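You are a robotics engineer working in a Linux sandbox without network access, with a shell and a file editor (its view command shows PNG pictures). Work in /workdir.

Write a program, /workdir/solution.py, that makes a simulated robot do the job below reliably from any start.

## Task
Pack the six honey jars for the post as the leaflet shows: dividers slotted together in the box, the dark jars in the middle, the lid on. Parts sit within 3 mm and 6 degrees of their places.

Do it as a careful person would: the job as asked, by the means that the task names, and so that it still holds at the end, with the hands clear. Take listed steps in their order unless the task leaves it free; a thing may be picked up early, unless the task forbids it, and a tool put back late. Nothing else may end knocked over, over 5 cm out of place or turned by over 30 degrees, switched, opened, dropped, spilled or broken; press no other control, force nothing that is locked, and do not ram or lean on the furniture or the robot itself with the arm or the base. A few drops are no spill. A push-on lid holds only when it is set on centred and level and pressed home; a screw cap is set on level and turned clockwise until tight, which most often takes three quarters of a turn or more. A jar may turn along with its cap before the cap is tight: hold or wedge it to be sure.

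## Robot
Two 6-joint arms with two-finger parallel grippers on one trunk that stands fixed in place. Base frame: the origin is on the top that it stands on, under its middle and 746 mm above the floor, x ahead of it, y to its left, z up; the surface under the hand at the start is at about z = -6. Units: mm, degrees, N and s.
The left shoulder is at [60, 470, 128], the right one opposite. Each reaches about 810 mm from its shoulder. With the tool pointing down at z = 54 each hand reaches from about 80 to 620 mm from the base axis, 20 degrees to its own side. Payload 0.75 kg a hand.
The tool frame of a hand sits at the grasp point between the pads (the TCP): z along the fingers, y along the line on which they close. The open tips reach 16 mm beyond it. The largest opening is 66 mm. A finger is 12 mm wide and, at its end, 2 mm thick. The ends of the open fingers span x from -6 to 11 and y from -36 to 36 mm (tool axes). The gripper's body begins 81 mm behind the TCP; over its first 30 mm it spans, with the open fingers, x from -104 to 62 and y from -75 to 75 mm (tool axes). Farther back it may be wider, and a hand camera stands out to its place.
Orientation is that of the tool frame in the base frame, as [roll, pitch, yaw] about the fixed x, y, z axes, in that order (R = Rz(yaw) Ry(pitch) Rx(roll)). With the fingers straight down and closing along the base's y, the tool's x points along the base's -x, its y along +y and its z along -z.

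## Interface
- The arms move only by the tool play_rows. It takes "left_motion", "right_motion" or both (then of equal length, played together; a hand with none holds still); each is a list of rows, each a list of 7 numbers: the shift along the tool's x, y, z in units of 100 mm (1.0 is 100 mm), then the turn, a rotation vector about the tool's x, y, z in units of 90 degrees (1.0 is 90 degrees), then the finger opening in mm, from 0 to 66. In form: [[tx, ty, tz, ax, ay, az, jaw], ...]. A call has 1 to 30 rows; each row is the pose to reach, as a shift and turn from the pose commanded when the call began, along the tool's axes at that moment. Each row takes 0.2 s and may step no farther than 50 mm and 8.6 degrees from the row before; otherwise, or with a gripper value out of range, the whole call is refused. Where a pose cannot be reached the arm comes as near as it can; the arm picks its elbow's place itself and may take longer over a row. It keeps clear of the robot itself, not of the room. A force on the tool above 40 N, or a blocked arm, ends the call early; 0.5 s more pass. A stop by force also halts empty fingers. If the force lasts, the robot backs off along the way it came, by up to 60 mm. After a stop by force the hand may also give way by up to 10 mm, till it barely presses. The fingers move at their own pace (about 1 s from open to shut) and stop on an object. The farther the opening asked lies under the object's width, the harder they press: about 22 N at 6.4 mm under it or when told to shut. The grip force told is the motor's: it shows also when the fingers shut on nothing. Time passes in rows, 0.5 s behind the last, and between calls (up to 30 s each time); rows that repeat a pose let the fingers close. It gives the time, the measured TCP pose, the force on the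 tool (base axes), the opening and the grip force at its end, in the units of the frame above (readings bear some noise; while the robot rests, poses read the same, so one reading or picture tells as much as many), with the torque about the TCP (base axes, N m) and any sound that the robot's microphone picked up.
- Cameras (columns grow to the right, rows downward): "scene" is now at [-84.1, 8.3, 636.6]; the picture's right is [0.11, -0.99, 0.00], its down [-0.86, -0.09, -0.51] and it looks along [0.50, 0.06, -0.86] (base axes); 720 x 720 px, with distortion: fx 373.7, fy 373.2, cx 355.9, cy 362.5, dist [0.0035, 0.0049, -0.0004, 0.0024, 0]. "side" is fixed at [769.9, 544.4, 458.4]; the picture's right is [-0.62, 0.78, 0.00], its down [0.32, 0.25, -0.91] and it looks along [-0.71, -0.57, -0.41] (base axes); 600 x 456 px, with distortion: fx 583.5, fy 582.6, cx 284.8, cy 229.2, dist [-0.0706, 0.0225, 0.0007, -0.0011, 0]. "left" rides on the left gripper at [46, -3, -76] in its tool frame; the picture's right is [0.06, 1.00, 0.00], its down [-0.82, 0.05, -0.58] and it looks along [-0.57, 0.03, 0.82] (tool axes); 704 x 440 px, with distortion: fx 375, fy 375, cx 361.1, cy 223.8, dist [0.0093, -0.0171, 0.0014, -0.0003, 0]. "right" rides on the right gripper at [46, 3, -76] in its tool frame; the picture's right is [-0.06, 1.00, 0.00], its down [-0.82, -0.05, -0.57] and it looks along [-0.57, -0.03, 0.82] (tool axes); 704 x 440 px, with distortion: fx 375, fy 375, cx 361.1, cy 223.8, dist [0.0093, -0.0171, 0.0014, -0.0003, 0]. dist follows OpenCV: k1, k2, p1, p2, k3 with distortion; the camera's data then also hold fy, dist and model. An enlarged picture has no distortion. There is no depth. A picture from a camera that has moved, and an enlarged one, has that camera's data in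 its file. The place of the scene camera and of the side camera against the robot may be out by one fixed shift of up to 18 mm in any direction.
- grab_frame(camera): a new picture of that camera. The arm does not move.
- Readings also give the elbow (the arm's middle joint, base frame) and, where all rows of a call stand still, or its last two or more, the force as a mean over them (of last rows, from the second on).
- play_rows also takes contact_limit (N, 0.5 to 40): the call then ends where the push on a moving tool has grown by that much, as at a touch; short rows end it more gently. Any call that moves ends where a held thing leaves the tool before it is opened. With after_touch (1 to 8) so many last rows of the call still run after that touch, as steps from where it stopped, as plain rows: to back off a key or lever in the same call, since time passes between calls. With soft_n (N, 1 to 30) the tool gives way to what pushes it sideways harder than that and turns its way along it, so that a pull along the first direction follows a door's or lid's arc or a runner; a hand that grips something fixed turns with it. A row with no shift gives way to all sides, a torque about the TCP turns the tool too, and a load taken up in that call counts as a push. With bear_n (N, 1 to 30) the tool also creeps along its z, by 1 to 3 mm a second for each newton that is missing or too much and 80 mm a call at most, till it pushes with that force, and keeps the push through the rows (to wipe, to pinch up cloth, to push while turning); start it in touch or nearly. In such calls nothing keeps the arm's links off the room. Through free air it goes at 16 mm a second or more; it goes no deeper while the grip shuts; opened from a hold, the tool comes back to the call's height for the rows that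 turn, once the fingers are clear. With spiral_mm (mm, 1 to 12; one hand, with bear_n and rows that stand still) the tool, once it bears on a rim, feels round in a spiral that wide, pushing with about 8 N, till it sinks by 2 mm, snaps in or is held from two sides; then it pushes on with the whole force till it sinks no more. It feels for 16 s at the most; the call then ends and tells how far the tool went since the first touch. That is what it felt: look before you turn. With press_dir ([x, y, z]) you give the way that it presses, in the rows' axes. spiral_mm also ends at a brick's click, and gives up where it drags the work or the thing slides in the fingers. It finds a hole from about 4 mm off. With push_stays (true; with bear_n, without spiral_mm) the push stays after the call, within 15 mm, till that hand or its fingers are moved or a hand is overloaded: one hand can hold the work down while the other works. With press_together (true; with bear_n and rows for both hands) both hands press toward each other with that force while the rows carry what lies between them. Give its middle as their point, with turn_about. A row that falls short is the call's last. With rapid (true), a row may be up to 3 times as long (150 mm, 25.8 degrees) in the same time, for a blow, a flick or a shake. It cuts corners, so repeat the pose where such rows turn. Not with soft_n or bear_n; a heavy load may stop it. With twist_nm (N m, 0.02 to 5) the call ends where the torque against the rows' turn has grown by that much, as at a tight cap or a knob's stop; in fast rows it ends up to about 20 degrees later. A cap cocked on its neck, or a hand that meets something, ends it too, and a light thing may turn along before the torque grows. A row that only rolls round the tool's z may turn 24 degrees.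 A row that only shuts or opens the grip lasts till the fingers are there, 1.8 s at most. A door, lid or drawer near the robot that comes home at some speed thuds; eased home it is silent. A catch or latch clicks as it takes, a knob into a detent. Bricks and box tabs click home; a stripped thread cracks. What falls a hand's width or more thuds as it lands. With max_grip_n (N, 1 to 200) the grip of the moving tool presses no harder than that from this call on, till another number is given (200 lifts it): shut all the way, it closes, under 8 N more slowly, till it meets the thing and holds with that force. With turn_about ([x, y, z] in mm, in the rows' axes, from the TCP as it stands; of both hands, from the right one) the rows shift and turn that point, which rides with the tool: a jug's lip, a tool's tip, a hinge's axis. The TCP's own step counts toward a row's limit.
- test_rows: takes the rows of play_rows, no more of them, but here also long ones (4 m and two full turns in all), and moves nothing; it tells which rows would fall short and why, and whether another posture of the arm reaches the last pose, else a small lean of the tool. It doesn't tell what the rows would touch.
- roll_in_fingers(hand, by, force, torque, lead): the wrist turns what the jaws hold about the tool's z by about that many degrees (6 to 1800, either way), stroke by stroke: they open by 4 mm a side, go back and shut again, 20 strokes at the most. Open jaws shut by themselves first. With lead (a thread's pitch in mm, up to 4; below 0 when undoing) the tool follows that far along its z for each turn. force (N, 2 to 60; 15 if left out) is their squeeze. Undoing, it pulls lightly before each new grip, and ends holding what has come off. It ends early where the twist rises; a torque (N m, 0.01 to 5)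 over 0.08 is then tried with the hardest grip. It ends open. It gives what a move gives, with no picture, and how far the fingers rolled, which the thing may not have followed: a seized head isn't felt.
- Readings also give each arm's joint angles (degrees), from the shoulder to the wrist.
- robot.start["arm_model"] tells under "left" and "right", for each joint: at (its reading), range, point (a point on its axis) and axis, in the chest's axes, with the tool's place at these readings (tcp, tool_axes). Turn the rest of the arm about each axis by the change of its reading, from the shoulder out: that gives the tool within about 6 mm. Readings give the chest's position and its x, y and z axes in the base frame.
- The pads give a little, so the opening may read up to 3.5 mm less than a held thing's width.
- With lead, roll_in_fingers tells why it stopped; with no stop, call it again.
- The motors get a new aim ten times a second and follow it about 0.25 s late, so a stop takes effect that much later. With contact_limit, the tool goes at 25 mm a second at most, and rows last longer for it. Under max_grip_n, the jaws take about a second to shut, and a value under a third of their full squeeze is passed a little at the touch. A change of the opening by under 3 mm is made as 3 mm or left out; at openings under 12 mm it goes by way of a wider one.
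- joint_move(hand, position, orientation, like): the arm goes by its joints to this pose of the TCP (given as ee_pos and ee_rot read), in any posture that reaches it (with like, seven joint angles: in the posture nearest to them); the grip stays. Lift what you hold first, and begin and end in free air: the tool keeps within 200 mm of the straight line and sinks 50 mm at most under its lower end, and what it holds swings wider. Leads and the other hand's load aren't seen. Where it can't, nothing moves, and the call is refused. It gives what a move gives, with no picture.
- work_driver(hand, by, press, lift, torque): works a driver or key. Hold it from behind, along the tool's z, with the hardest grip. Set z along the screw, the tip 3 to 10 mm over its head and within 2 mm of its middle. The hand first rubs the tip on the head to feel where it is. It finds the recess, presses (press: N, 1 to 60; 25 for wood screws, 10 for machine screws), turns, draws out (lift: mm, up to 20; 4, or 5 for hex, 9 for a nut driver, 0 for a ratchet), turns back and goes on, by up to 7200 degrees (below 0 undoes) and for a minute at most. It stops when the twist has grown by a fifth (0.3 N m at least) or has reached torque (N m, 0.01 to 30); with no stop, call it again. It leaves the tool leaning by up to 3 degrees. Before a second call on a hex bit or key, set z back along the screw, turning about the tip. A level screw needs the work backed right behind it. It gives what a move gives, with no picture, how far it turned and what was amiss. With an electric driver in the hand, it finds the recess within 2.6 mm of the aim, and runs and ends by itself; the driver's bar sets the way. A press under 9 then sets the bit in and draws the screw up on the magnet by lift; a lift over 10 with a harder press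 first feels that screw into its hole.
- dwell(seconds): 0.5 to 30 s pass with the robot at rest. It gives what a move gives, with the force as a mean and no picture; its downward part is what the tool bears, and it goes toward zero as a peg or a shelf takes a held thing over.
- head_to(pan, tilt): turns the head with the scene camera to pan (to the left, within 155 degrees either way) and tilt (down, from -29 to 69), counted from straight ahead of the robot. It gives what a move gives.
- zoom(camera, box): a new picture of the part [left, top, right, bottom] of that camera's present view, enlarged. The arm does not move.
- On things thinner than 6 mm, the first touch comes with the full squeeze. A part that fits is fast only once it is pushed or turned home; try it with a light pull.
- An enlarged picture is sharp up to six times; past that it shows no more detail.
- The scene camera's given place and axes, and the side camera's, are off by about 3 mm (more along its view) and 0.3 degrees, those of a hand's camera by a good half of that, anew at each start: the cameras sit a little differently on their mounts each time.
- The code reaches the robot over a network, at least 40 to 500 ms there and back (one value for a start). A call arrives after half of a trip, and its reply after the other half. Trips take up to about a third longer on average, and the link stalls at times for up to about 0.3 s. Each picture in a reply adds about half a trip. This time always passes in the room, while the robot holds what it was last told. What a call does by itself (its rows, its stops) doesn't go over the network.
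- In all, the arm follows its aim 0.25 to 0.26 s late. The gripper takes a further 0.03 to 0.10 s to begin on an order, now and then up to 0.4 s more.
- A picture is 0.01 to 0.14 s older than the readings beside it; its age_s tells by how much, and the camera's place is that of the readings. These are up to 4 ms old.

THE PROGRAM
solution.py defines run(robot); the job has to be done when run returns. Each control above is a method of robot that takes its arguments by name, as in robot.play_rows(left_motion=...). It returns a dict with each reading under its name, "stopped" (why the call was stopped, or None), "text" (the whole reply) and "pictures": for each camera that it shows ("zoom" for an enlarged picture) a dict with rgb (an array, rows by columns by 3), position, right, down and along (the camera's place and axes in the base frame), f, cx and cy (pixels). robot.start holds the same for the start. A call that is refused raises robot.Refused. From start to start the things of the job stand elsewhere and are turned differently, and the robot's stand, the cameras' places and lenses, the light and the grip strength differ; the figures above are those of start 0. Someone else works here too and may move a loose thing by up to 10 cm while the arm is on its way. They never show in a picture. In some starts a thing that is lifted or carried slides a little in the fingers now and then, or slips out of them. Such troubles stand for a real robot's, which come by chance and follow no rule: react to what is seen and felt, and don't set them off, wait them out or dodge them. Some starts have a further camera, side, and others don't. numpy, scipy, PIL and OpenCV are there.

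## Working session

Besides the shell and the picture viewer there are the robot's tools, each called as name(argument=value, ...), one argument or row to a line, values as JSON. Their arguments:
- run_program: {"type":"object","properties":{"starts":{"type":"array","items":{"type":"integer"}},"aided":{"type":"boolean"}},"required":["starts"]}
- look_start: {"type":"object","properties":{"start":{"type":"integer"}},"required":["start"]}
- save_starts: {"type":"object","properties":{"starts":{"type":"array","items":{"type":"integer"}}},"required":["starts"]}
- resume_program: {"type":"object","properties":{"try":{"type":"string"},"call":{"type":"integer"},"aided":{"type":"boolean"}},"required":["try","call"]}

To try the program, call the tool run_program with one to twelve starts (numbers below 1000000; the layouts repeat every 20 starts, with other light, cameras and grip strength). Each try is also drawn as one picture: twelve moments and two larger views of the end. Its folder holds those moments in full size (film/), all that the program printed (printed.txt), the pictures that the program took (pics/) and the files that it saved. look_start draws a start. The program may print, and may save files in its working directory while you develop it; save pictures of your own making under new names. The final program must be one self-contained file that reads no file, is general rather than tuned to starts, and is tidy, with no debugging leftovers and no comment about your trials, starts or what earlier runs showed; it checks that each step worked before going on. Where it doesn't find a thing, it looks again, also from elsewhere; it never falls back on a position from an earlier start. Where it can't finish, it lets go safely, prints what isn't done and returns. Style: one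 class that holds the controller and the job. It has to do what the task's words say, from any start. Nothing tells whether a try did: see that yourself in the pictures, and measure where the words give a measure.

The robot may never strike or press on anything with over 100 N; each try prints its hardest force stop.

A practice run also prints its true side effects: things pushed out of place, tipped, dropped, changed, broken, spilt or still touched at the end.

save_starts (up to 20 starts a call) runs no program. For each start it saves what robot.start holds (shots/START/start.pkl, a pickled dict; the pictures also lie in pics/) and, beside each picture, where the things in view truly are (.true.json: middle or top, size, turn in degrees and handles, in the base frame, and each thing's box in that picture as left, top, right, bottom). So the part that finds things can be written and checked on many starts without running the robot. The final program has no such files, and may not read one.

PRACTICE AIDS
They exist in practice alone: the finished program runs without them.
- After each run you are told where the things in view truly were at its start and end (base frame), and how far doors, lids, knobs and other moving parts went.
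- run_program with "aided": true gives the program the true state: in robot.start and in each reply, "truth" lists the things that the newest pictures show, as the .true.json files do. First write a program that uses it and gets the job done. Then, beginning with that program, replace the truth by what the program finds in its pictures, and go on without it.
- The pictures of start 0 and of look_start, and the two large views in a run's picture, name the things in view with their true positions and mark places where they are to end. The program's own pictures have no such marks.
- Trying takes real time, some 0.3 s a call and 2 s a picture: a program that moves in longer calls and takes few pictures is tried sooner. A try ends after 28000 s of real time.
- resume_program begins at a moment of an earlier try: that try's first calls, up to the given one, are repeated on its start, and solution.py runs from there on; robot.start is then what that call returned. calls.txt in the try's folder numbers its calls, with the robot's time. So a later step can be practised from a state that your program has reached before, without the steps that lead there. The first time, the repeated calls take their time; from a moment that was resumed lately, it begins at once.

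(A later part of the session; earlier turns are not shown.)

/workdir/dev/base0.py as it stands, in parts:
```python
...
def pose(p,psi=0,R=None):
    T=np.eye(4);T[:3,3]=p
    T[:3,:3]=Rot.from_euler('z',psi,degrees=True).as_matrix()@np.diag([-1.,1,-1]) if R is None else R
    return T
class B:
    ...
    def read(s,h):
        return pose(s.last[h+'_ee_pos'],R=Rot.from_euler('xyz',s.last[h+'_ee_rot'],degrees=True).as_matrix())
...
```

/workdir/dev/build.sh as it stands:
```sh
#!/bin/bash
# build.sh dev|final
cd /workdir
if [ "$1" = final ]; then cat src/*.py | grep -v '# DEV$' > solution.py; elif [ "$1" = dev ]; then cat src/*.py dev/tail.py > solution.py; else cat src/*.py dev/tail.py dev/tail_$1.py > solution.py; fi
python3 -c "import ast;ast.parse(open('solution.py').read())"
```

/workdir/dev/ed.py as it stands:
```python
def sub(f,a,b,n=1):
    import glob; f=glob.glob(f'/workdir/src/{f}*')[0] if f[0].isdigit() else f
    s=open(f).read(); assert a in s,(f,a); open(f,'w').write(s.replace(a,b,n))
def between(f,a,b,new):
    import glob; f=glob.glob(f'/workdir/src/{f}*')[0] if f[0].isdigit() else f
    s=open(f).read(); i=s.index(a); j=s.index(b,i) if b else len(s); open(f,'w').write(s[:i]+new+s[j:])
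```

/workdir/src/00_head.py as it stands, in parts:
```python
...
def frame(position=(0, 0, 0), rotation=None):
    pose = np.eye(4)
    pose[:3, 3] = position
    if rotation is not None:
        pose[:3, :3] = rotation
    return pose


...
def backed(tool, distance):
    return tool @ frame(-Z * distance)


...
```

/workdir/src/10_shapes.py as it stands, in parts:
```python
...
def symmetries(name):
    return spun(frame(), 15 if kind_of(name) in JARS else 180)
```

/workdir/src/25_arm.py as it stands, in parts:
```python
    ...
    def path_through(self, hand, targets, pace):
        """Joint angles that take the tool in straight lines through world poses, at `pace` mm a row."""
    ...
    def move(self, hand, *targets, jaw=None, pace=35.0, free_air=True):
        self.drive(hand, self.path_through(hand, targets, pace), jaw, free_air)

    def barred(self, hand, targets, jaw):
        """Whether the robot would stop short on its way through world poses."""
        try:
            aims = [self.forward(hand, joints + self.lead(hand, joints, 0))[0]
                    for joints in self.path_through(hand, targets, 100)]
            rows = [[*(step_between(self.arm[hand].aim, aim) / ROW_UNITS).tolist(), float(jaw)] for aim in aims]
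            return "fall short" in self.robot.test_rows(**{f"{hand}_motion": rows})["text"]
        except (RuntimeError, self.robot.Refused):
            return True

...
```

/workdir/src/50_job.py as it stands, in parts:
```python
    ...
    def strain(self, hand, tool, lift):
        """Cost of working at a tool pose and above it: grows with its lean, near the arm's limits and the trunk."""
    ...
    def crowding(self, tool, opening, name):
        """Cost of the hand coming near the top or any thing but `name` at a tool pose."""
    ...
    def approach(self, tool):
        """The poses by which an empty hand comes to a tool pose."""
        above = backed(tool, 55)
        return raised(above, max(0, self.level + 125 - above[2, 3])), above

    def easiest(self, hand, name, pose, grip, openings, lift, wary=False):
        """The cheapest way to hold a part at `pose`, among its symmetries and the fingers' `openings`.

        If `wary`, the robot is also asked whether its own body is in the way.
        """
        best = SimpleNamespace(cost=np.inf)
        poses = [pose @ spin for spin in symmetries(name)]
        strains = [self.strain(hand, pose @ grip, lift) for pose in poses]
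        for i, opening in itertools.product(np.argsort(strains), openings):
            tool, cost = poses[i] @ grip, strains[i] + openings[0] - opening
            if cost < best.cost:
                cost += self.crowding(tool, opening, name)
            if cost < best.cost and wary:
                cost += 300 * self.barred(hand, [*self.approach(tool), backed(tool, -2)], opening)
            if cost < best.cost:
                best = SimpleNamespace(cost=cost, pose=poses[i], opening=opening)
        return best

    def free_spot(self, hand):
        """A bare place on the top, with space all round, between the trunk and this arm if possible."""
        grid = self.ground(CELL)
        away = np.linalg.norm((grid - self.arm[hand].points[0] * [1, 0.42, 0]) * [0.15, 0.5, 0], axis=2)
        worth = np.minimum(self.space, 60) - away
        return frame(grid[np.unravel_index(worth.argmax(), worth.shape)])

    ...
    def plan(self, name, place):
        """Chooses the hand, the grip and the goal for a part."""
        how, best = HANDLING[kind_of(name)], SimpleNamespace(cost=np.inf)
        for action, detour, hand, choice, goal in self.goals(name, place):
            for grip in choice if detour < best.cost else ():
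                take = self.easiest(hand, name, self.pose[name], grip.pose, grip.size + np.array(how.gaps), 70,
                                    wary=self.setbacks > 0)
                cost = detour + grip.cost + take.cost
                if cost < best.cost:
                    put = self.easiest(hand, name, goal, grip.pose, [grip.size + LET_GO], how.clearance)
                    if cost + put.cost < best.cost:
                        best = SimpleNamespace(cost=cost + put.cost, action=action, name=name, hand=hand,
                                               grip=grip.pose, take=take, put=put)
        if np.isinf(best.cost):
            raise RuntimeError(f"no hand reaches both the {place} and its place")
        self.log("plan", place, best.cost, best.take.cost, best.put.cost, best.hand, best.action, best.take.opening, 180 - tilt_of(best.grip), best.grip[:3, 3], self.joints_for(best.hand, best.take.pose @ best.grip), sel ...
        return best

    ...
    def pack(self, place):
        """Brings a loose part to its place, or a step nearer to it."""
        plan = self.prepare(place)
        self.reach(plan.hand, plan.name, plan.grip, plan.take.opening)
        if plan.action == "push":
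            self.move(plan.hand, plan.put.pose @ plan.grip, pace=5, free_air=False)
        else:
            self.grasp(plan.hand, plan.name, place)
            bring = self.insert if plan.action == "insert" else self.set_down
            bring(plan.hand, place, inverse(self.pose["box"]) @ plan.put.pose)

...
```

```bash
cd /workdir; grep "plan\|PRINT\|!!\|test.*every" runs/027_start261/log.txt | cut -c1-250
```

```text
[7 473] plan light jar 4 131.64 21.95 4.69 right set down 66.00 115.00 [ 6.62 0. 25.26] [83.6 45.02 62.27 12.88 93.93 23.81] [ 71.46 4.26 131.72 28.92 56.08 52.51]
[9 484] plan light jar 4 131.36 21.67 4.70 right set down 66.00 115.00 [ 6.62 0. 25.26] [81.19 42.97 67.05 16.46 92.47 25.36] [ 67.58 3.58 133.75 32.47 56.76 53.1 ]
[13] !! None {'right hand out of reach, approached as far as the arm can': "row 1 (row 1: the arm would meet the robot's body; short by 12.0 mm and 2.0 degrees)"}
PRINT Setback: the right hand falls short
[41] test ['left_motion'] 12 every row is in reach
[42] test ['left_motion'] 12 every row is in reach
[50] test ['left_motion'] 10 every row is in reach
[55] test ['left_motion'] 10 every row is in reach
[144] test ['left_motion'] 12 every row is in reach
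[145] test ['left_motion'] 12 every row is in reach
[153] test ['left_motion'] 10 every row is in reach
[158] test ['left_motion'] 10 every row is in reach
[227 501] plan light jar 4 163.58 44.95 13.62 left set down 66.00 115.00 [-7.88 0. 27.98] [ 77.63 26.62 96.96 35.08 54.12 -61.75] [ 73.91 3.42 132.52 29.57 55.24 -125.62]
[436] test ['left_motion'] 7 every row is in reach
[437] test ['left_motion'] 7 every row is in reach
[438] test ['left_motion'] 7 every row is in reach
[439] test ['left_motion'] 7 every row is in reach
[440] test ['left_motion'] 7 every row is in reach
[441] test ['left_motion'] 8 every row is in reach
[442] test ['left_motion'] 8 every row is in reach
[443] test ['right_motion'] 13 every row is in reach
[460] test ['right_motion'] 9 every row is in reach
[470 565] plan light jar 4 220.01 7.93 24.42 right push 24 90.00 [ 8. 0. 84.5] [ 70.2 19. 121.22 69.22 50.12 -31.87] [84.89 31.77 83.58 4.4 65.08 31.59]
[480] !! None {'right hand out of reach, approached as far as the arm can': "row 15 (row 15: the arm would meet the robot's body; short by 4.0 mm and 2.0 degrees)"}
PRINT Setback: the right hand falls short
[564] test ['right_motion'] 10 every row is in reach
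[569] test ['right_motion'] 10 every row is in reach
[570] test ['right_motion'] 10 every row is in reach
[661] test ['right_motion'] 10 every row is in reach
[666] test ['right_motion'] 10 every row is in reach
[667] test ['right_motion'] 10 every row is in reach
[682 658] plan light jar 4 122.18 12.48 4.70 right set down 66.00 115.00 [ 6.62 0. 25.26] [81.37 46.2 61.45 15.02 95.69 27.21] [ 67.4 3.19 134.05 32.23 56.71 53.56]
[688] !! None {'right hand out of reach, approached as far as the arm can': "row 3 (row 3: the arm would meet the robot's body; short by 9.0 mm and 0.0 degrees)"}
PRINT Setback: the right hand falls short
[774] test ['right_motion'] 10 every row is in reach
[786] test ['right_motion'] 10 every row is in reach
[884] test ['right_motion'] 10 every row is in reach
[896] test ['right_motion'] 10 every row is in reach
[917] test ['left_motion'] 9 every row is in reach
[918] test ['left_motion'] 9 every row is in reach
[919] test ['left_motion'] 9 every row is in reach
[920] test ['left_motion'] 9 every row is in reach
[921] test ['left_motion'] 9 every row is in reach
[924] test ['right_motion'] 14 every row is in reach
[935] test ['right_motion'] 9 every row is in reach
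[945 732] plan light jar 4 235.04 20.91 41.43 left push 24 90.00 [ -8. 0. -18.5] [ 80.01 30.45 87.53 11.14 72.29 -47.7 ] [ 82.15 52.16 51.79 22.26 95.73 -42.43]
[952] !! None {'left hand out of reach, approached as far as the arm can': "row 16 (row 16: the arm would meet the robot's body; short by 4.0 mm and 1.0 degrees)"}
PRINT Setback: the left hand falls short
[976] test ['left_motion'] 12 every row is in reach
[1072] test ['left_motion'] 12 every row is in reach
[1153] test ['left_motion'] 10 every row is in reach
[1154] test ['left_motion'] 10 every row is in reach
[1155] test ['left_motion'] 10 every row is in reach
[1156] test ['left_motion'] 10 every row is in reach
[1157] test ['left_motion'] 9 every row is in reach
[1158] test ['left_motion'] 9 every row is in reach
[1159] test ['left_motion'] 9 every row is in reach
[1160] test ['left_motion'] 9 every row is in reach
[1195] test ['right_motion'] 11 every row is in reach
[1195 824] plan light jar 4 246.16 37.59 38.57 left push 24 115.00 [ -7.88 0. -22.02] [ 79.79 19.68 108.23 27.15 35.28 -67.61] [ 79.26 42.97 71.41 38.17 70.69 -55.55]
[1202] !! None {'left hand out of reach, approached as far as the arm can': "row 11 (row 11: the arm would meet the robot's body; short by 5.0 mm and 2.0 degrees)"}
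PRINT Setback: the left hand falls short
[1214] test ['left_motion'] 12 every row is in reach
[1222] test ['left_motion'] 12 every row is in reach
[1254] test ['right_motion'] 11 every row is in reach
[1311] test ['left_motion'] 12 every row is in reach
[1319] test ['left_motion'] 12 every row is in reach
[1351] test ['right_motion'] 11 every row is in reach
[1404 914] plan light jar 4 95.63 38.03 7.60 right set down 58.40 45.00 [ 6.72 0. 64.6 ] [104.91 10.04 137.74 -98.39 28.26 155.76] [ 81.89 22.6 105.35 10. 97.8 9.75]
[1432 1018] plan light jar 4 0.38 0.06 0.32 right insert 58.40 0.00 [ 1.5 0. 68. ] [ 86.8 -7.68 132.48 3.99 56.2 1.05] [ 56.73 33.03 73.29 3.98 74.32 -22.88]
[1475 1074] plan lid on top 4.21 2.17 2.04 left insert 24.00 10.00 [ 0.09 0. 73.14] [ 39.65 10.4 107.74 8.49 54.7 -56.88] [70.75 34.39 66.38 -6.94 69.92 35.4 ]
PRINT The jars are packed and the lid is on.
```

View /workdir/runs/027_start261/film.png

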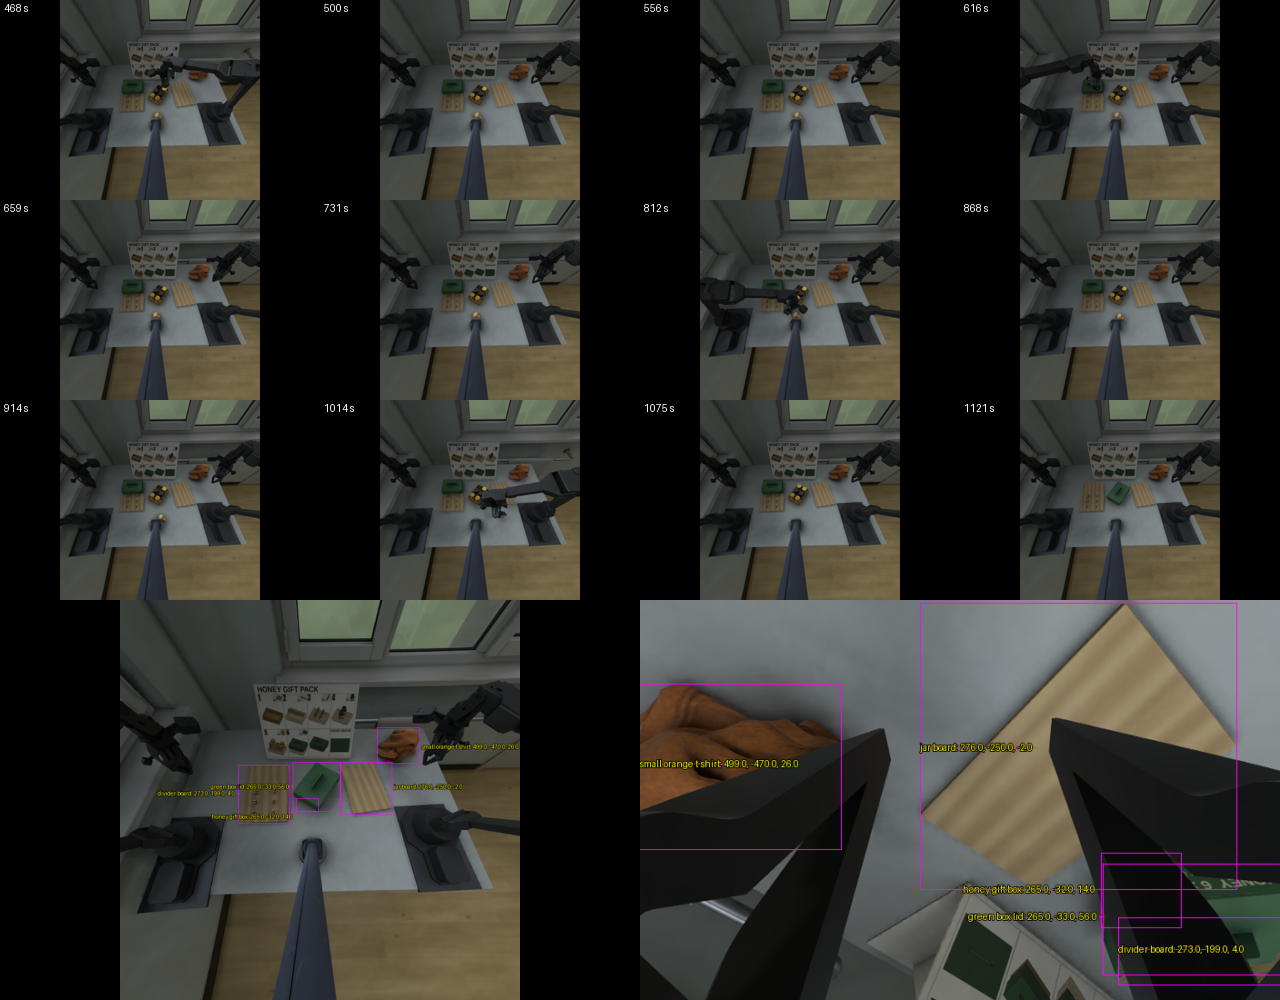

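```bash
cd /workdir; python3 - <<'E'
exec(open('dev/ed.py').read())
sub('50','lift, wary=False):','lift, onward=None):')
sub('50','''        If `wary`, the robot is also asked whether its own body is in the way.
''','''        With `onward`, a shift, the robot is also asked whether its own body bars the way there and on.
''')
sub('50','''            if cost < best.cost and wary:
                cost += 300 * self.barred(hand, [*self.approach(tool), backed(tool, -2)], opening)
''','''            if cost < best.cost and onward is not None:
                deeper = backed(tool, -4)
                cost += 300 * self.barred(hand, [*self.approach(tool), deeper, frame(onward) @ deeper], opening)
''')
sub('50','''            for grip in choice if detour < best.cost else ():
                take = self.easiest(hand, name, self.pose[name], grip.pose, grip.size + np.array(how.gaps), 70,
                                    wary=self.setbacks > 0)
''','''            onward = (goal - self.pose[name])[:3, 3] * (action == "push") if self.setbacks else None
            for grip in choice if detour < best.cost else ():
                take = self.easiest(hand, name, self.pose[name], grip.pose, grip.size + np.array(how.gaps), 70, onward)
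''')
sub('50','''            self.move(plan.hand, plan.put.pose @ plan.grip, pace=5, free_air=False)
''','''            stroke = frame((plan.put.pose - plan.take.pose)[:3, 3])
            self.move(plan.hand, stroke @ self.pose[plan.hand], pace=5, free_air=False)
''')
sub('25','self.path_through(hand, targets, 100)]','self.path_through(hand, targets, 60)]')
E
dev/build.sh dev
```

```text
(no output)
```

resume_program(
  try="024_start261",
  call=339,
)

```text
start 261: the program ran to its end; ended at 803 s after 452 calls; force stops 0; side effects: none; picture: runs/028_start261/film.png
truly, at the start (base frame, mm): honey gift box middle [264.0, -32.0, 14.0], turned 144.0 degrees; long card divider middle [270.0, 198.0, 20.0], turned -91.0 degrees; short card divider middle [170.0, 199.0, 20.0], turned -91.0 degrees; short card divider middle [220.0, 199.0, 20.0], turned -91.0 degrees; green box lid middle [358.0, 197.0, 41.0], turned -91.0 degrees; light honey jar middle [272.0, -209.0, 35.0], turned 96.0 degrees; light honey jar middle [212.0, -305.0, 35.0], turned -149.0 degrees; light honey jar middle [353.0, -201.0, 35.0], turned 96.0 degrees; light honey jar middle [280.0, -291.0, 35.0], turned 96.0 degrees; dark honey jar middle [194.0, -193.0, 35.0], turned 130.0 degrees; dark honey jar middle [372.0, -308.0, 35.0], turned -93.0 degrees; honey pack leaflet middle [549.0, -6.0, 127.0], turned -93.0 degrees; jar board middle [276.0, -250.0, -2.0], turned -84.0 degrees; divider board middle [275.0, 198.0, 4.0], turned -91.0 degrees; small orange t-shirt middle [499.0, -470.0, 26.0], its own corners (two of the hem, then the upper outer ends) [[578.0, -468.0, -5.0], [506.0, -474.0, -5.0], [454.0, -370.0, -5.0], [551.0, -549.0, -5.0]], the middle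 of its top edge [416.0, -444.0, -1.0], 20% lying open
truly, at the end (base frame, mm): honey gift box middle [275.0, -21.0, 14.0], turned 139.0 degrees; long card divider middle [276.0, -21.0, 16.0], turned -41.0 degrees; short card divider middle [256.0, -3.0, 16.0], turned -130.0 degrees; short card divider middle [295.0, -38.0, 16.0], turned -131.0 degrees; green box lid middle [276.0, -22.0, 56.0], turned -40.0 degrees; light honey jar middle [332.0, -35.0, 31.0], turned -91.0 degrees; light honey jar middle [298.0, -76.0, 31.0], turned -112.0 degrees; light honey jar middle [253.0, 32.0, 31.0], turned 145.0 degrees; light honey jar middle [220.0, -6.0, 31.0], turned 146.0 degrees; dark honey jar middle [292.0, -2.0, 31.0], turned 135.0 degrees; dark honey jar middle [259.0, -42.0, 31.0], turned -59.0 degrees; jar board middle [276.0, -250.0, -2.0], turned -84.0 degrees; divider board middle [273.0, 199.0, 4.0], turned -91.0 degrees; small orange t-shirt middle [499.0, -470.0, 26.0], its own corners (two of the hem, then the upper outer ends) [[578.0, -468.0, -5.0], [506.0, -474.0, -5.0], [454.0, -370.0, -5.0], [551.0, -549.0, -5.0]], the middle of its top edge [416.0, -444.0, -1.0], 20% lying open
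Setback: the right hand falls short
Setback: stopped in row 6 (right hand): the held thing left the tool; the commanded pose is now the measured one
The jars are packed and the lid is on.
real 387 cpu 48
```

```bash
cd /workdir; grep "plan\|PRINT\|!!\|s:bo=[^ ]* box\[" runs/028_start261/log.txt | cut -c1-250; grep -v " test " runs/028_start261/log.txt | awk '/plan light jar 4/{n++} n>=4' | head -40 | cut -c1-200
```

```text
[6 473] fit#4 s:bo=0.80/168 box[-0. -0. -0. -0. 0. -0.]
[7 473] plan light jar 4 131.90 22.21 4.69 right set down 66.00 115.00 [ 6.62 0. 25.26] [83.97 45.5 61.48 11.99 94.64 24.7 ] [ 71.46 4.26 131.72 28.92 56.08 52.51]
[9 484] plan light jar 4 131.43 21.73 4.70 right set down 66.00 115.00 [ 6.62 0. 25.26] [81.55 43.47 66.23 15.6 93.2 26.25] [ 67.56 3.63 133.67 32.5 56.82 53.08]
[13] !! None {'right hand out of reach, approached as far as the arm can': "row 1 (row 1: the arm would meet the robot's body; short by 12.0 mm and 2.0 degrees)"}
PRINT Setback: the right hand falls short
[20 502] fit#53 s:bo=0.95/168 box[ 0. -0. -0. -0. 0. 0.]
[302 502] plan light jar 4 223.24 10.82 24.76 right push 24 90.00 [ 8. 0. 84.5] [ 69.85 19.19 121.49 70.45 50.56 -33.18] [84.56 31.4 84.16 5.27 64.36 31. ]
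[317 608] fit#73 s:bo=0.35/62 box[-0.4 2.5 -0. 0. 0. -4.6]
[318 608] fit#76 s:bo=0.92/165 box[-0.2 -0.2 0. -0. 0. 0. ]
[319 608] plan light jar 4 111.50 0.37 6.13 right set down 66.00 90.00 [ 8. 0. 28.5] [82.96 39.92 69.22 3.94 71.69 29.64] [ 85.45 -2.97 136.5 4.18 47.57 89.88]
[338 650] fit#99 s:bo=0.92/165 box[ 0. 0. 0. -0. 0. -0.]
[339 650] plan light jar 4 76.97 6.23 20.74 right set down 58.40 55.00 [-5.69 0. 65.82] [116.59 8.82 131.55 -30.66 63.81 -37.01] [ 76.12 12.63 128.49 51.81 78.57 -141.27]
[352] !! stopped in row 6 (right hand): the held thing left the tool; the commanded pose is now the measured one {'stopped in row 6 (right hand)': 'the held thing left the tool; the commanded pose is now the measured one'}
PRINT Setback: stopped in row 6 (right hand): the held thing left the tool; the commanded pose is now the measured one
[361 690] fit#119 s:bo=0.92/165 box[-0. 0. 0. -0. -0. 0.]
[367 690] plan light jar 4 0.37 0.10 0.28 right insert 58.40 0.00 [ 1.5 0. 68. ] [ 80.78 -7.39 131.95 3.64 56.6 -4.49] [ 56.28 35.21 69.52 3.94 75.93 -18.59]
[406 744] fit#145 s:bo=0.89/154 box[ 0.1 0. 0. -0. 0. 0. ]
[406 744] plan lid on top 2.15 0.56 1.60 left insert 24.00 0.00 [ 1.5 0. 73. ] [ 42.57 12.38 103.14 -0.52 64.64 -48.08] [66.75 37.51 59.44 -0.54 83.31 26.1 ]
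[408 750] plan lid on top 4.13 2.17 1.97 left insert 24.00 10.00 [ 0.09 0. 73.14] [ 39.52 10.49 107.56 8.47 54.89 -56.68] [69.03 32.73 69.65 -5.88 67.91 28.98]
[452 802] fit#173 s:bo=0.95/40 box[ 0. 0.2 0. 0. -0. 0. ]
PRINT The jars are packed and the lid is on.
[319 608] plan light jar 4 111.50 0.37 6.13 right set down 66.00 90.00 [ 8. 0. 28.5] [82.96 39.92 69.22 3.94 71.69 29.64] [ 85.45 -2.97 136.5 4.18 47.57 89.88]
[321 622] joints [ 1. 1. 1. -1. -1. 1.] [-0.05 0.32 -0.04 -0.07 0.16 -0.2 ] [ 0.1 -0.14 -0.08 0.08 0.06 0.1 ] 63.98
[322 622] fit#95 r:bo=1.00/26 r:lilo0=0.92/22 r:lija1=1.00/16 r:lilo0=0.96/66 right[ 0.3 -0.1 -0.6 -0.3 -0.1 -0. ] light loose 0[-0.8 -0.3 -0.1 -0. -0.3 -0. ]
[323 624] joints [ 0. 1. 1. -1. -1. 1.] [ 0.07 0.1 0.25 -0.1 -0.19 -0.02] [ 0.08 -0.06 -0.09 0.06 0.1 0.04] 67.04
[323 624] settle [ 0.78 -0.06 2.24 0.15 0.1 -0.12]
[324 624] fit#96 r:bo=1.00/13 r:lilo0=0.90/9 r:lija1=1.00/2 r:lilo0=0.96/66 right[ 0.1 0.1 -0. -0.1 0. -0. ] light loose 0[ 0. -0.1 0.1 0. 0.1 0. ]
[325 627] joints [ 0. 1. 1. -1. -1. 0.] [ 0.02 0.24 -0.22 -0.08 0.22 -0.04] [ 0.08 -0.03 -0.02 0.03 0.05 0.03] 69.47
[325 627] settle [ 0.02 -0.12 1.06 0.16 0.18 -0.09]
[327 631] joints [ 0. -1. -1. 0. 1. -1.] [-0.06 -0.68 0.23 -0.01 -0.34 -0.04] [ 0.08 0.03 -0.07 0.01 0.1 0.03] 67.60
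[328 635] joints [ 1. 1. 1. 0. -1. 1.] [ 0.02 -0.91 0.09 -0.13 0.01 0.1 ] [ 0.08 0.03 -0.07 0.01 0.1 0.03] 128.21
[329 638] joints [-1. 1. 1. -1. -1. 0.] [ 0.19 0.11 0.04 -0.12 -0.09 0.3 ] [ 0.08 -0.07 -0.05 0.01 0.1 0.06] 135.21
[329 638] settle [-0.64 -0.12 0.56 -0.03 -0.08 0.06]
[330 640] joints [ 1. 1. 1. -1. -1. 1.] [-0.23 0.1 0.05 0.28 -0.06 -0.28] [ 0.12 -0.04 -0.04 -0.02 0.07 0.05] 136.64
[331 641] joints [0. 0. 0. 0. 0. 0.] [ 0.01 -0.01 0.04 -0.06 -0.05 0.08] [ 0.12 -0.04 -0.04 -0.02 0.07 0.05] 136.60
[333 645] joints [ 1. -1. -1. 1. 1. -1.] [-0.19 -0.24 0.08 -0.25 -0.12 0.22] [ 0.12 -0.04 -0.04 -0.02 0.07 0.05] 134.13
[334 647] joints [ 1. -1. -1. 1. 1. -1.] [-0.25 -0.11 -0.13 -0.28 -0.07 -0.04] [ 0.12 -0.04 -0.04 -0.02 0.07 0.05] 125.10
[335 650] joints [-1. 1. -1. -1. 1. -1.] [-0.16 0.05 -0. 0.26 -0.04 -0.33] [ 0.05 -0.06 -0.07 -0.09 0.05 0.04] 120.87
[336 650] candidate lid [355. 208. -3.46] 9 0.85
[336 650] candidate lid [320. 208. -3.46] 9 0.57
[336 650] candidate lid [355. 173. -3.46] 0 0.49
[336 650] candidate lid [376. 236. -3.46] 0 0.49
[336 650] candidate lid [383. 187. -3.46] 0 0.49
[336 650] candidate lid [ 523. -107. -3.46] 7 0.46
[336 650] candidate lid [285. 201. -3.46] 10 0.44
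[336 650] candidate lid [341. 236. -3.46] 10 0.42
[337 650] fit#97 s:lilo0=1.00/144 lid loose 0[-0.6 4.3 1.8 -0.2 -0.4 -0.8]
[337 650] fit#98 s:lilo0=1.00/144 lid loose 0[ 0. 0. 0. -0. -0. 0.]
[338 650] fit#99 s:bo=0.92/165 box[ 0. 0. 0. -0. 0. -0.]
[338 650] fit#100 s:lilo0=0.81/54 light loose 0[-1.3 -0.4 -1.3 -0.7 0.2 0. ]
[338 650] fit#101 s:lilo0=0.82/54 light loose 0[-1.1 -0.8 -1.2 -0.5 0.3 0. ]
[338 650] in box light jar 3 light [-1.31 -0.12 -1.26 -0.47 0.28 0. ] 1.07
[338 650] fit#102 s:lija3=0.78/51 light jar 3[-0.3 0.7 -0. -0. 0. 0. ]
[338 650] fit#103 s:lilo0=0.85/63 light loose 0[-0.9 -0.4 -0.4 -0.6 0.5 -0. ]
[338 650] fit#104 s:lilo0=0.85/63 light loose 0[-0.8 -0.6 -0.3 -0.5 0.6 -0. ]
[338 650] in box light jar 2 light [-0.87 -0.37 -0.4 -0.63 0.54 -0. ] 1.31
[338 650] fit#105 s:lija2=0.90/65 light jar 2[-0.1 0.3 -0. -0. 0. 0. ]
[338 650] fit#106 s:lilo0=0.90/72 light loose 0[-0.7 -1.6 -0.1 -0.4 0.7 0. ]
[338 650] in box light jar 1 light [-0.74 -1.55 -0.08 -0.44 0.74 0. ] 1.26
[338 650] fit#107 s:lija1=0.87/68 light jar 1[-0.1 -1. 0. 0. 0. 0. ]
[338 650] fit#108 s:dalo0=0.90/64 dark loose 0[-0.9 0.4 0.4 -0.4 0.9 -0. ]
```

```bash
cd /workdir; grep -v " test " runs/028_start261/log.txt | awk '/right push/{n++} n>=1' | head -18 | cut -c1-200; ls runs/028_start261/film; ls runs/028_start261/pics | grep png | sed -n 8,24p | tr '\n' ' '
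```

```text
[302 502] plan light jar 4 223.24 10.82 24.76 right push 24 90.00 [ 8. 0. 84.5] [ 69.85 19.19 121.49 70.45 50.56 -33.18] [84.56 31.4 84.16 5.27 64.36 31. ]
[303 588] joints [ 1. 1. 1. 1. -1. -1.] [-0.03 0.01 0.19 0.31 0.25 -0.32] [0. 0. 0. 0. 0. 0.] 121.65
[304 588] fit#69 r:lilo0=0.91/84 right[ 0.7 1.1 0.9 -0.1 0.1 -0.1] light loose 0[-0.9 -3.2 -0.8 -0.3 -0.2 0. ]
[305 590] joints [ 1. 1. 1. 1. -1. -1.] [ 0.15 -0.08 -0.03 0.03 0.03 0.35] [-0.01 0. 0.05 0.08 0.06 -0.08] 122.24
[305 590] settle [ 0.28 1.25 0.25 -0.06 0.05 0.18]
[306 592] joints [ 1. -1. 0. 0. 0. 1.] [ 0.02 -0.1 -0.03 0.1 -0.04 -0.03] [ 0.03 -0.02 0.04 0.08 0.07 0.01] 122.27
[306 592] settle [-0.64 0.85 -0.31 -0.11 -0.13 -0.05]
[307 592] fit#70 r:lilo0=0.91/59 right[-0. -0. -0. 0. -0. 0.] light loose 0[-0.2 0. 0.1 0. 0.3 0. ]
[308 594] joints [ 1. 1. -1. 1. -1. -1.] [ 0.04 -0.15 0.06 0.28 -0.05 -0.1 ] [ 0.03 -0.04 0.04 0.08 0.06 0. ] 121.47
[308 594] settle [-0.28 1.21 -0.35 -0.17 -0.19 -0.02]
[309 596] joints [ 0. -1. 0. 0. 0. 0.] [-0.01 -0.21 0.04 0.15 -0.02 -0.09] [ 0.04 -0.08 0.05 0.14 0.05 -0.02] 121.43
[309 596] settle [-0.33 1.27 -0.31 -0.24 -0.25 0.04]
[310 597] joints [ 0. 0. 0. 1. 0. -1.] [-0.01 -0.04 0.04 0.09 0.02 0.08] [ 0.04 -0.13 0.05 0.13 0.05 -0.02] 121.39
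[310 597] settle [ 0.61 0.32 -0.42 0.03 -0.03 0.14]
[312 602] joints [-1. 1. -1. -1. 1. 1.] [-0.31 0.36 -0.5 -0.18 0.01 -0.42] [ 0.04 -0.12 0.04 0.15 0.04 0. ] 101.27
[313 604] joints [ 1. -1. -1. -1. 1. 1.] [-0.02 -0.18 -0.12 0.12 -0.14 -0.03] [ 0.04 -0.12 0.04 0.15 0.04 0. ] 95.49
[314 608] joints [-1. 1. -1. -1. 1. -1.] [ 0.29 0.02 -0.38 -0.34 0.22 0.5 ] [ 0.03 -0.16 0.01 0.17 0.01 -0. ] 121.29
[315 608] candidate lid [355. 208. -3.6] 9 0.85
00_468s.png
01_473s.png
02_503s.png
03_529s.png
04_588s.png
05_608s.png
06_650s.png
07_687s.png
08_728s.png
09_744s.png
10_803s.png
11_803s.png
403_scene.png 404_zoom.png 405_zoom.png 406_zoom.png 692_right.png 695_right.png 703_scene.png 704_zoom.png 705_zoom.png 706_zoom.png 707_zoom.png 710_right.png 712_right.png 725_scene.png 726_zoom.png 727_zoom.png 728_zoom.png 
```

```bash
cd /workdir; python3 - <<'E'
exec(open('dev/ed.py').read())
between('50','    def easiest(','    def free_spot','''    def easiest(self, hand, name, pose, grip, openings, lift, stroke=(0 * X,), wary=False):
        """The cheapest way to hold a part at `pose`, among its symmetries and the fingers' `openings`.

        The hand is to go on from there by the shifts in `stroke`. If `wary`, the robot is asked
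        whether its own body bars the way.
        """
        best = SimpleNamespace(cost=np.inf)
        poses = [pose @ spin for spin in symmetries(name)]
        strains = [self.strain(hand, pose @ grip, lift) for pose in poses]
        for i, opening in itertools.product(np.argsort(strains), openings):
            cost = strains[i] + openings[0] - opening
            tools = [frame(shift) @ poses[i] @ grip for shift in stroke]
            if cost < best.cost:
                cost += max(self.crowding(tool, opening, name) for tool in tools)
            if cost < best.cost and wary:
                cost += 300 * self.barred(hand, [*self.approach(tools[0]), *backed(np.array(tools), -4)], opening)
            if cost < best.cost:
                best = SimpleNamespace(cost=cost, pose=poses[i], opening=opening, stroke=stroke[-1])
        return best

''')
sub('50','''            onward = (goal - self.pose[name])[:3, 3] * (action == "push") if self.setbacks else None
            for grip in choice if detour < best.cost else ():
                take = self.easiest(hand, name, self.pose[name], grip.pose, grip.size + np.array(how.gaps), 70, onward)
''','''            stroke = np.linspace(0, (goal - self.pose[name])[:3, 3], 3 if action == "push" else 1)
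            for grip in choice if detour < best.cost else ():
                take = self.easiest(hand, name, self.pose[name], grip.pose, grip.size + np.array(how.gaps), 70,
                                    stroke, wary=self.setbacks > 0)
''')
sub('50','''            stroke = frame((plan.put.pose - plan.take.pose)[:3, 3])
            self.move(plan.hand, stroke @ self.pose[plan.hand], pace=5, free_air=False)
''','''            self.move(plan.hand, frame(plan.take.stroke) @ self.pose[plan.hand], pace=5, free_air=False)
''')
E
dev/build.sh dev;  grep -v " test " runs/028_start261/log.txt | grep "^\[\(34[0-9]\|35[0-3]\)" | cut -c1-160
```

```text
[341 662] joints [-1. 1. 1. -1. -1. 1.] [ 0.27 0.11 0.21 -0.14 0.15 0.38] [ 0.01 -0.05 -0.06 -0.02 0.04 -0.04] 125.29
[342 662] fit#115 r:lilo0=1.00/60 right[ 0.1 -0.5 -0.2 0.1 0. -0. ] light loose 0[ 2.7 1.2 -0.8 0. 0.1 0. ]
[343 665] joints [-1. 1. 1. -1. -1. 1.] [-0.17 0.11 0.11 0.06 0.18 -0.03] [ 0.08 -0.02 -0.01 -0.05 0.07 0.05] 129.31
[343 665] settle [ 0.92 1.18 1.35 -0.41 0.21 0.02]
[344 665] fit#116 r:lilo0=0.97/59 right[-0.1 -0.1 0.1 0. -0. -0. ] light loose 0[-0.6 -0.1 0.1 -0.1 0.2 0. ]
[345 668] joints [-1. 1. 1. -1. -1. 1.] [-0.02 -0.02 0.19 -0.12 0.03 -0.02] [ 0.03 0.01 0.02 -0.04 0.12 0.04] 131.80
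[345 668] settle [ 0.68 0.89 0.74 -0.07 0.18 -0.15]
[346 669] joints [0. 1. 0. 0. 1. 0.] [-0.04 0.09 0.01 0.08 0.15 -0. ] [ 0.02 0.01 0.07 -0.07 0.12 0.03] 131.79
[346 669] settle [ 0.39 0.72 0.64 -0.03 0. -0.06]
[347 670] joints [0. 1. 0. 0. 1. 0.] [0. 0.13 0. 0. 0.2 0. ] [ 0.02 0.03 0.06 -0.06 0.15 0.03] 131.79
[347 670] settle [ 0.39 0.72 0.64 -0.03 0. -0.06]
[348 671] joints [0. 1. 0. 0. 1. 0.] [0. 0.13 0. 0. 0.2 0. ] [ 0.02 0.06 0.06 -0.06 0.19 0.03] 131.79
[348 671] settle [ 0.39 0.72 0.64 -0.03 0. -0.06]
[349 672] joints [0. 1. 0. 0. 1. 0.] [-0.01 -0.06 -0.01 -0.01 -0.17 0.17] [ 0.02 0.09 0.06 -0.06 0.23 0.03] 131.80
[349 672] settle [-0.24 -0.51 -0.11 0.36 -0.38 0.22]
[351 676] joints [ 1. -1. -1. 1. 1. -1.] [-0.04 -0.49 -0.06 -0.26 -0.06 -0.27] [ 0.02 0.07 0.05 -0.05 0.18 0.03] 130.88
[352] !! stopped in row 6 (right hand): the held thing left the tool; the commanded pose is now the measured one {'stopped in row 6 (right hand)': 'the held thi
```

resume_program(
  try="024_start261",
  call=339,
)

```text
start 261: the program ran to its end; ended at 1170 s after 2024 calls; force stops 0; side effects: none; picture: runs/029_start261/film.png
truly, at the start (base frame, mm): honey gift box middle [264.0, -32.0, 14.0], turned 144.0 degrees; long card divider middle [270.0, 198.0, 20.0], turned -91.0 degrees; short card divider middle [170.0, 199.0, 20.0], turned -91.0 degrees; short card divider middle [220.0, 199.0, 20.0], turned -91.0 degrees; green box lid middle [358.0, 197.0, 41.0], turned -91.0 degrees; light honey jar middle [272.0, -209.0, 35.0], turned 96.0 degrees; light honey jar middle [212.0, -305.0, 35.0], turned -149.0 degrees; light honey jar middle [353.0, -201.0, 35.0], turned 96.0 degrees; light honey jar middle [280.0, -291.0, 35.0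], turned 96.0 degrees; dark honey jar middle [194.0, -193.0, 35.0], turned 130.0 degrees; dark honey jar middle [372.0, -308.0, 35.0], turned -93.0 degrees; honey pack leaflet middle [549.0, -6.0, 127.0], turned -93.0 degrees; jar board middle [276.0, -250.0, -2.0], turned -84.0 degrees; divider board middle [275.0, 198.0, 4.0], turned -91.0 degrees; small orange t-shirt middle [499.0, -470.0, 26.0], its own corners (two of the hem, then the upper outer ends) [[578.0, -468.0, -5.0], [506.0, -474.0, -5.0], [454.0, -370.0, -5.0], [551.0, -549.0, -5.0]], the middle of its top edge [416.0, -444.0, -1.0], 20% lying open
truly, at the end (base frame, mm): honey gift box middle [265.0, -32.0, 14.0], turned 144.0 degrees; long card divider middle [266.0, -31.0, 16.0], turned -36.0 degrees; short card divider middle [244.0, -15.0, 16.0], turned -126.0 degrees; short card divider middle [287.0, -47.0, 16.0], turned -126.0 degrees; green box lid middle [356.0, 198.0, 41.0], turned -91.0 degrees; light honey jar middle [71.0, -14.0, 17.0], turned -32.0 degrees; light honey jar middle [292.0, -84.0, 31.0], turned -107.0 degrees; light honey jar middle [238.0, 20.0, 31.0], turned 150.0 degrees; light honey jar middle [209.0, -21.0, 31.0], turned 151.0 degrees; dark honey jar middle [280.0, -11.0, 31.0], turned 139.0 degrees; dark honey jar middle [251.0, -53.0, 31.0], turned -54.0 degrees; jar board middle [276.0, -250.0, -2.0], turned -84.0 degrees; divider board middle [273.0, 199.0, 4.0], turned -91.0 degrees; small orange t-shirt middle [499.0, -470.0, 26.0], its own corners (two of the hem, then the upper outer ends) [[578.0, -468.0, -5.0], [506.0, -474.0, -5.0], [454.0, -370.0, -5.0], [551.0, -549.0, -5.0]], the middle of its top edge [416.0, -444.0, -1.0], 20% lying open
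Setback: the right hand falls short
Setback: the right hand falls short
Setback: the right hand falls short
Setback: the right hand falls short
Setback: the right hand falls short
Setback: the right hand falls short
Setback: the right hand falls short
Not done: light jar 4, lid on top
real 900 cpu 118
```

```bash
cd /workdir; grep "plan\|PRINT\|!!\|test.*every" runs/029_start261/log.txt | cut -c1-220 | head -24;  grep " test " runs/029_start261/log.txt | sed -n 225,320p | sed -E "s/hand would fall short://; s/the arm would meet the robot's//; s/; (no|another).*//" | cut -c1-130 | awk 'NR%2'
```

```text
[7 473] plan light jar 4 131.76 22.07 4.69 right set down 66.00 115.00 [ 6.62 0. 25.26] [83.7 45.07 62.12 12.67 94.08 24.01] [ 71.46 4.26 131.72 28.92 56.08 52.51]
[9 484] plan light jar 4 131.45 21.75 4.70 right set down 66.00 115.00 [ 6.62 0. 25.26] [81.33 43.07 66.79 16.22 92.67 25.62] [ 67.64 3.62 133.69 32.44 56.78 53.18]
[13] !! None {'right hand out of reach, approached as far as the arm can': "row 1 (row 1: the arm would meet the robot's body; short by 12.0 mm and 2.0 degrees)"}
PRINT Setback: the right hand falls short
[307 502] plan light jar 4 431.58 321.87 4.70 right set down 66.00 115.00 [ 6.62 0. 25.26] [81.84 43.47 66.32 15.03 93.4 26.97] [ 67.54 3.4 133.87 32.18 56.85 53.51]
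[312] !! None {'right hand out of reach, approached as far as the arm can': "row 1 (row 1: the arm would meet the robot's body; short by 13.0 mm and 2.0 degrees)"}
PRINT Setback: the right hand falls short
[604 604] plan light jar 4 431.52 321.82 4.70 right set down 66.00 115.00 [ 6.62 0. 25.26] [81.81 43.44 66.38 15.05 93.31 27.03] [ 67.52 3.39 133.88 32.17 56.84 53.53]
[609] !! None {'right hand out of reach, approached as far as the arm can': "row 1 (row 1: the arm would meet the robot's body; short by 13.0 mm and 2.0 degrees)"}
PRINT Setback: the right hand falls short
[909 703] plan light jar 4 431.75 322.04 4.70 right set down 66.00 115.00 [ 6.62 0. 25.26] [81.81 43.31 66.54 15. 93.17 27.04] [ 67.5 3.35 133.9 32.16 56.82 53.59]
[914] !! None {'right hand out of reach, approached as far as the arm can': "row 1 (row 1: the arm would meet the robot's body; short by 16.0 mm and 2.0 degrees)"}
PRINT Setback: the right hand falls short
[1204 806] plan light jar 4 431.55 321.85 4.70 right set down 66.00 115.00 [ 6.62 0. 25.26] [81.76 43.51 66.4 15.06 93.3 26.99] [ 67.5 3.34 133.92 32.15 56.81 53.62]
[1209] !! None {'right hand out of reach, approached as far as the arm can': "row 1 (row 1: the arm would meet the robot's body; short by 13.0 mm and 2.0 degrees)"}
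PRINT Setback: the right hand falls short
[1501 905] plan light jar 4 431.67 321.97 4.70 right set down 66.00 115.00 [ 6.62 0. 25.26] [81.76 43.42 66.51 15.03 93.18 27.01] [ 67.5 3.32 133.93 32.15 56.8 53.65]
[1506] !! None {'right hand out of reach, approached as far as the arm can': "row 1 (row 1: the arm would meet the robot's body; short by 13.0 mm and 2.0 degrees)"}
PRINT Setback: the right hand falls short
[1553] test ['left_motion'] 13 every row is in reach
[1663] test ['left_motion'] 13 every row is in reach
[1734 1005] plan light jar 4 164.33 45.71 13.62 left set down 66.00 115.00 [-7.88 0. 27.98] [ 77.64 26.7 96.64 34.87 54.62 -61.36] [ 73.91 3.42 132.52 29.57 55.24 -125.62]
[2014 1073] plan light jar 4 431.82 322.11 4.70 right set down 66.00 115.00 [ 6.62 0. 25.26] [81.79 43.34 66.55 15. 93.15 27. ] [ 67.5 3.32 133.93 32.15 56.79 53.66]
[2020] !! None {'right hand out of reach, approached as far as the arm can': "row 1 (row 1: the arm would meet the robot's body; short by 13.0 mm and 2.0 degrees)"}
[246] test ['left_motion'] 14 left  row 10, 11, 12, 13, 14 (row 10:  body; short by 12.0 mm and 0.0 degrees
[248] test ['left_motion'] 14 left  row 8, 9, 10, 11, 12, 13, 14 (row 8:  body; short by 7.0 mm and 0.0 degrees
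[250] test ['left_motion'] 14 left  row 7, 8, 9, 10, 11, 12, 13, 14 (row 7:  body; short by 43.0 mm and 11.0 degrees
[252] test ['left_motion'] 14 left  row 7, 8, 9, 10, 11, 12, 13, 14 (row 7:  body; short by 35.0 mm and 8.0 degrees
[254] test ['left_motion'] 14 left  row 11, 12, 13, 14 (row 11:  body; short by 22.0 mm and 0.0 degrees
[256] test ['left_motion'] 14 left  row 11, 12, 13, 14 (row 11:  body; short by 22.0 mm and 0.0 degrees
[258] test ['left_motion'] 14 left  row 11, 12, 13, 14 (row 11:  body; short by 29.0 mm and 0.0 degrees
[260] test ['left_motion'] 13 left  row 10, 11, 12, 13 (row 10:  body; short by 21.0 mm and 0.0 degrees
[262] test ['left_motion'] 13 left  row 10, 11, 12, 13 (row 10:  body; short by 24.0 mm and 0.0 degrees
[264] test ['right_motion'] 21 right  row 18, 19, 20, 21 (row 18:  body; short by 11.0 mm and 0.0 degrees
[266] test ['right_motion'] 16 right  row 9, 10, 11, 12, 13, 14, 15, 16 (row 9: joint 6 at its end (1 is at the shoulder); short b
[268] test ['right_motion'] 15 right  row 8, 9, 10, 11, 12, 13, 14, 15 (row 8: joint 6 at its end (1 is at the shoulder); short by
[270] test ['right_motion'] 16 right  row 9, 10, 11, 12, 13, 14, 15, 16 (row 9: joint 6 at its end (1 is at the shoulder); short b
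[272] test ['right_motion'] 16 right  row 8, 9, 10, 11, 12, 13, 14, 15, 16 (row 8:  body; short by 6.0 mm and 2.0 degrees
[274] test ['right_motion'] 18 right  row 9, 10, 11, 12, 13, 14, 15, 16, 17, 18 (row 9: joint 5 at its end (1 is at the shoulder);
[276] test ['left_motion'] 19 left  row 14, 15, 16, 17, 18, 19 (row 14:  body; short by 11.0 mm and 0.0 degrees
[278] test ['left_motion'] 19 left  row 12, 13, 14, 15, 16 (row 12:  body; short by 26.0 mm and 6.0 degrees
[280] test ['left_motion'] 20 left  row 12, 13, 14, 15, 16, 17, 18, 19, 20 (row 12:  body; short by 6.0 mm and 1.0 degrees; anot
[282] test ['right_motion'] 14 right  row 9 (row 9:  body; short by 4.0 mm and 0.0 degrees
[284] test ['right_motion'] 14 right  row 9, 10, 11, 12, 13, 14 (row 9:  body; short by 15.0 mm and 0.0 degrees
[286] test ['right_motion'] 14 right  row 9, 10, 11, 12, 13, 14 (row 9:  body; short by 25.0 mm and 0.0 degrees
[288] test ['right_motion'] 15 right  row 10, 11, 12, 13, 14, 15 (row 10:  body; short by 60.0 mm and 0.0 degrees
[290] test ['right_motion'] 15 right  row 7, 8, 9, 10, 11, 12, 13, 14, 15 (row 7:  body; short by 29.0 mm and 5.0 degrees
[292] test ['right_motion'] 15 right  row 8, 9, 10, 11, 12, 13, 14, 15 (row 8:  body; short by 29.0 mm and 2.0 degrees
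[294] test ['right_motion'] 15 right  row 7, 8, 9, 10, 11, 12, 13, 14, 15 (row 7:  body; short by 6.0 mm and 1.0 degrees
[296] test ['right_motion'] 14 right  row 9, 10, 11, 12, 13, 14 (row 9:  body; short by 39.0 mm and 0.0 degrees
[298] test ['right_motion'] 15 right  row 10, 11, 12, 13, 14, 15 (row 10:  body; short by 53.0 mm and 0.0 degrees
[300] test ['right_motion'] 15 right  row 8, 9, 10, 11, 12, 13, 14, 15 (row 8:  body; short by 17.0 mm and 3.0 degrees
[302] test ['right_motion'] 16 right  row 11, 12, 13, 14, 15, 16 (row 11:  body; short by 25.0 mm and 0.0 degrees
[304] test ['right_motion'] 15 right  row 10, 11, 12, 13, 14, 15 (row 10:  body; short by 38.0 mm and 0.0 degrees
[306] test ['right_motion'] 15 right  row 10, 11, 12, 13, 14, 15 (row 10:  body; short by 34.0 mm and 0.0 degrees
[321] test ['left_motion'] 19 left  row 12, 13, 14, 15, 16, 17, 18, 19 (row 12:  body; short by 29.0 mm and 8.0 degrees
[323] test ['left_motion'] 18 left  row 15, 16, 17, 18 (row 15:  body; short by 5.0 mm and 0.0 degrees
[325] test ['left_motion'] 17 left  row 15, 16, 17 (row 15:  body; short by 16.0 mm and 0.0 degrees
[327] test ['left_motion'] 17 left  row 12, 13, 14, 15, 16, 17 (row 12:  body; short by 4.0 mm and 1.0 degrees
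[329] test ['left_motion'] 18 left  row 13, 14, 15, 16, 17, 18 (row 13:  body; short by 17.0 mm and 4.0 degrees
[331] test ['left_motion'] 14 left  row 8, 9, 10, 11, 12, 13, 14 (row 8:  body; short by 31.0 mm and 4.0 degrees
[333] test ['left_motion'] 17 left  row 16, 17 (row 16:  body; short by 6.0 mm and 0.0 degrees
[335] test ['left_motion'] 17 left  row 15, 16, 17 (row 15:  body; short by 5.0 mm and 0.0 degrees
[337] test ['left_motion'] 17 left  row 15, 16, 17 (row 15:  body; short by 13.0 mm and 0.0 degrees
[339] test ['left_motion'] 18 left  row 14, 15, 16, 17, 18 (row 14:  body; short by 14.0 mm and 0.0 degrees
[341] test ['left_motion'] 16 left  row 15, 16 (row 15:  body; short by 4.0 mm and 0.0 degrees
[343] test ['left_motion'] 16 left  row 14, 15, 16 (row 14:  body; short by 6.0 mm and 0.0 degrees
[345] test ['left_motion'] 14 left  row 8, 9, 10, 11, 12, 13, 14 (row 8:  body; short by 43.0 mm and 6.0 degrees
[347] test ['left_motion'] 13 left  row 7, 8, 9, 10, 11, 12, 13 (row 7:  body; short by 23.0 mm and 4.0 degrees
[349] test ['left_motion'] 13 left  row 7, 8, 9, 10, 11, 12, 13 (row 7:  body; short by 8.0 mm and 1.0 degrees
[351] test ['left_motion'] 13 left  row 11, 12, 13 (row 11:  body; short by 3.0 mm and 0.0 degrees
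[353] test ['left_motion'] 13 left  row 10, 11, 12, 13 (row 10:  body; short by 6.0 mm and 0.0 degrees
```

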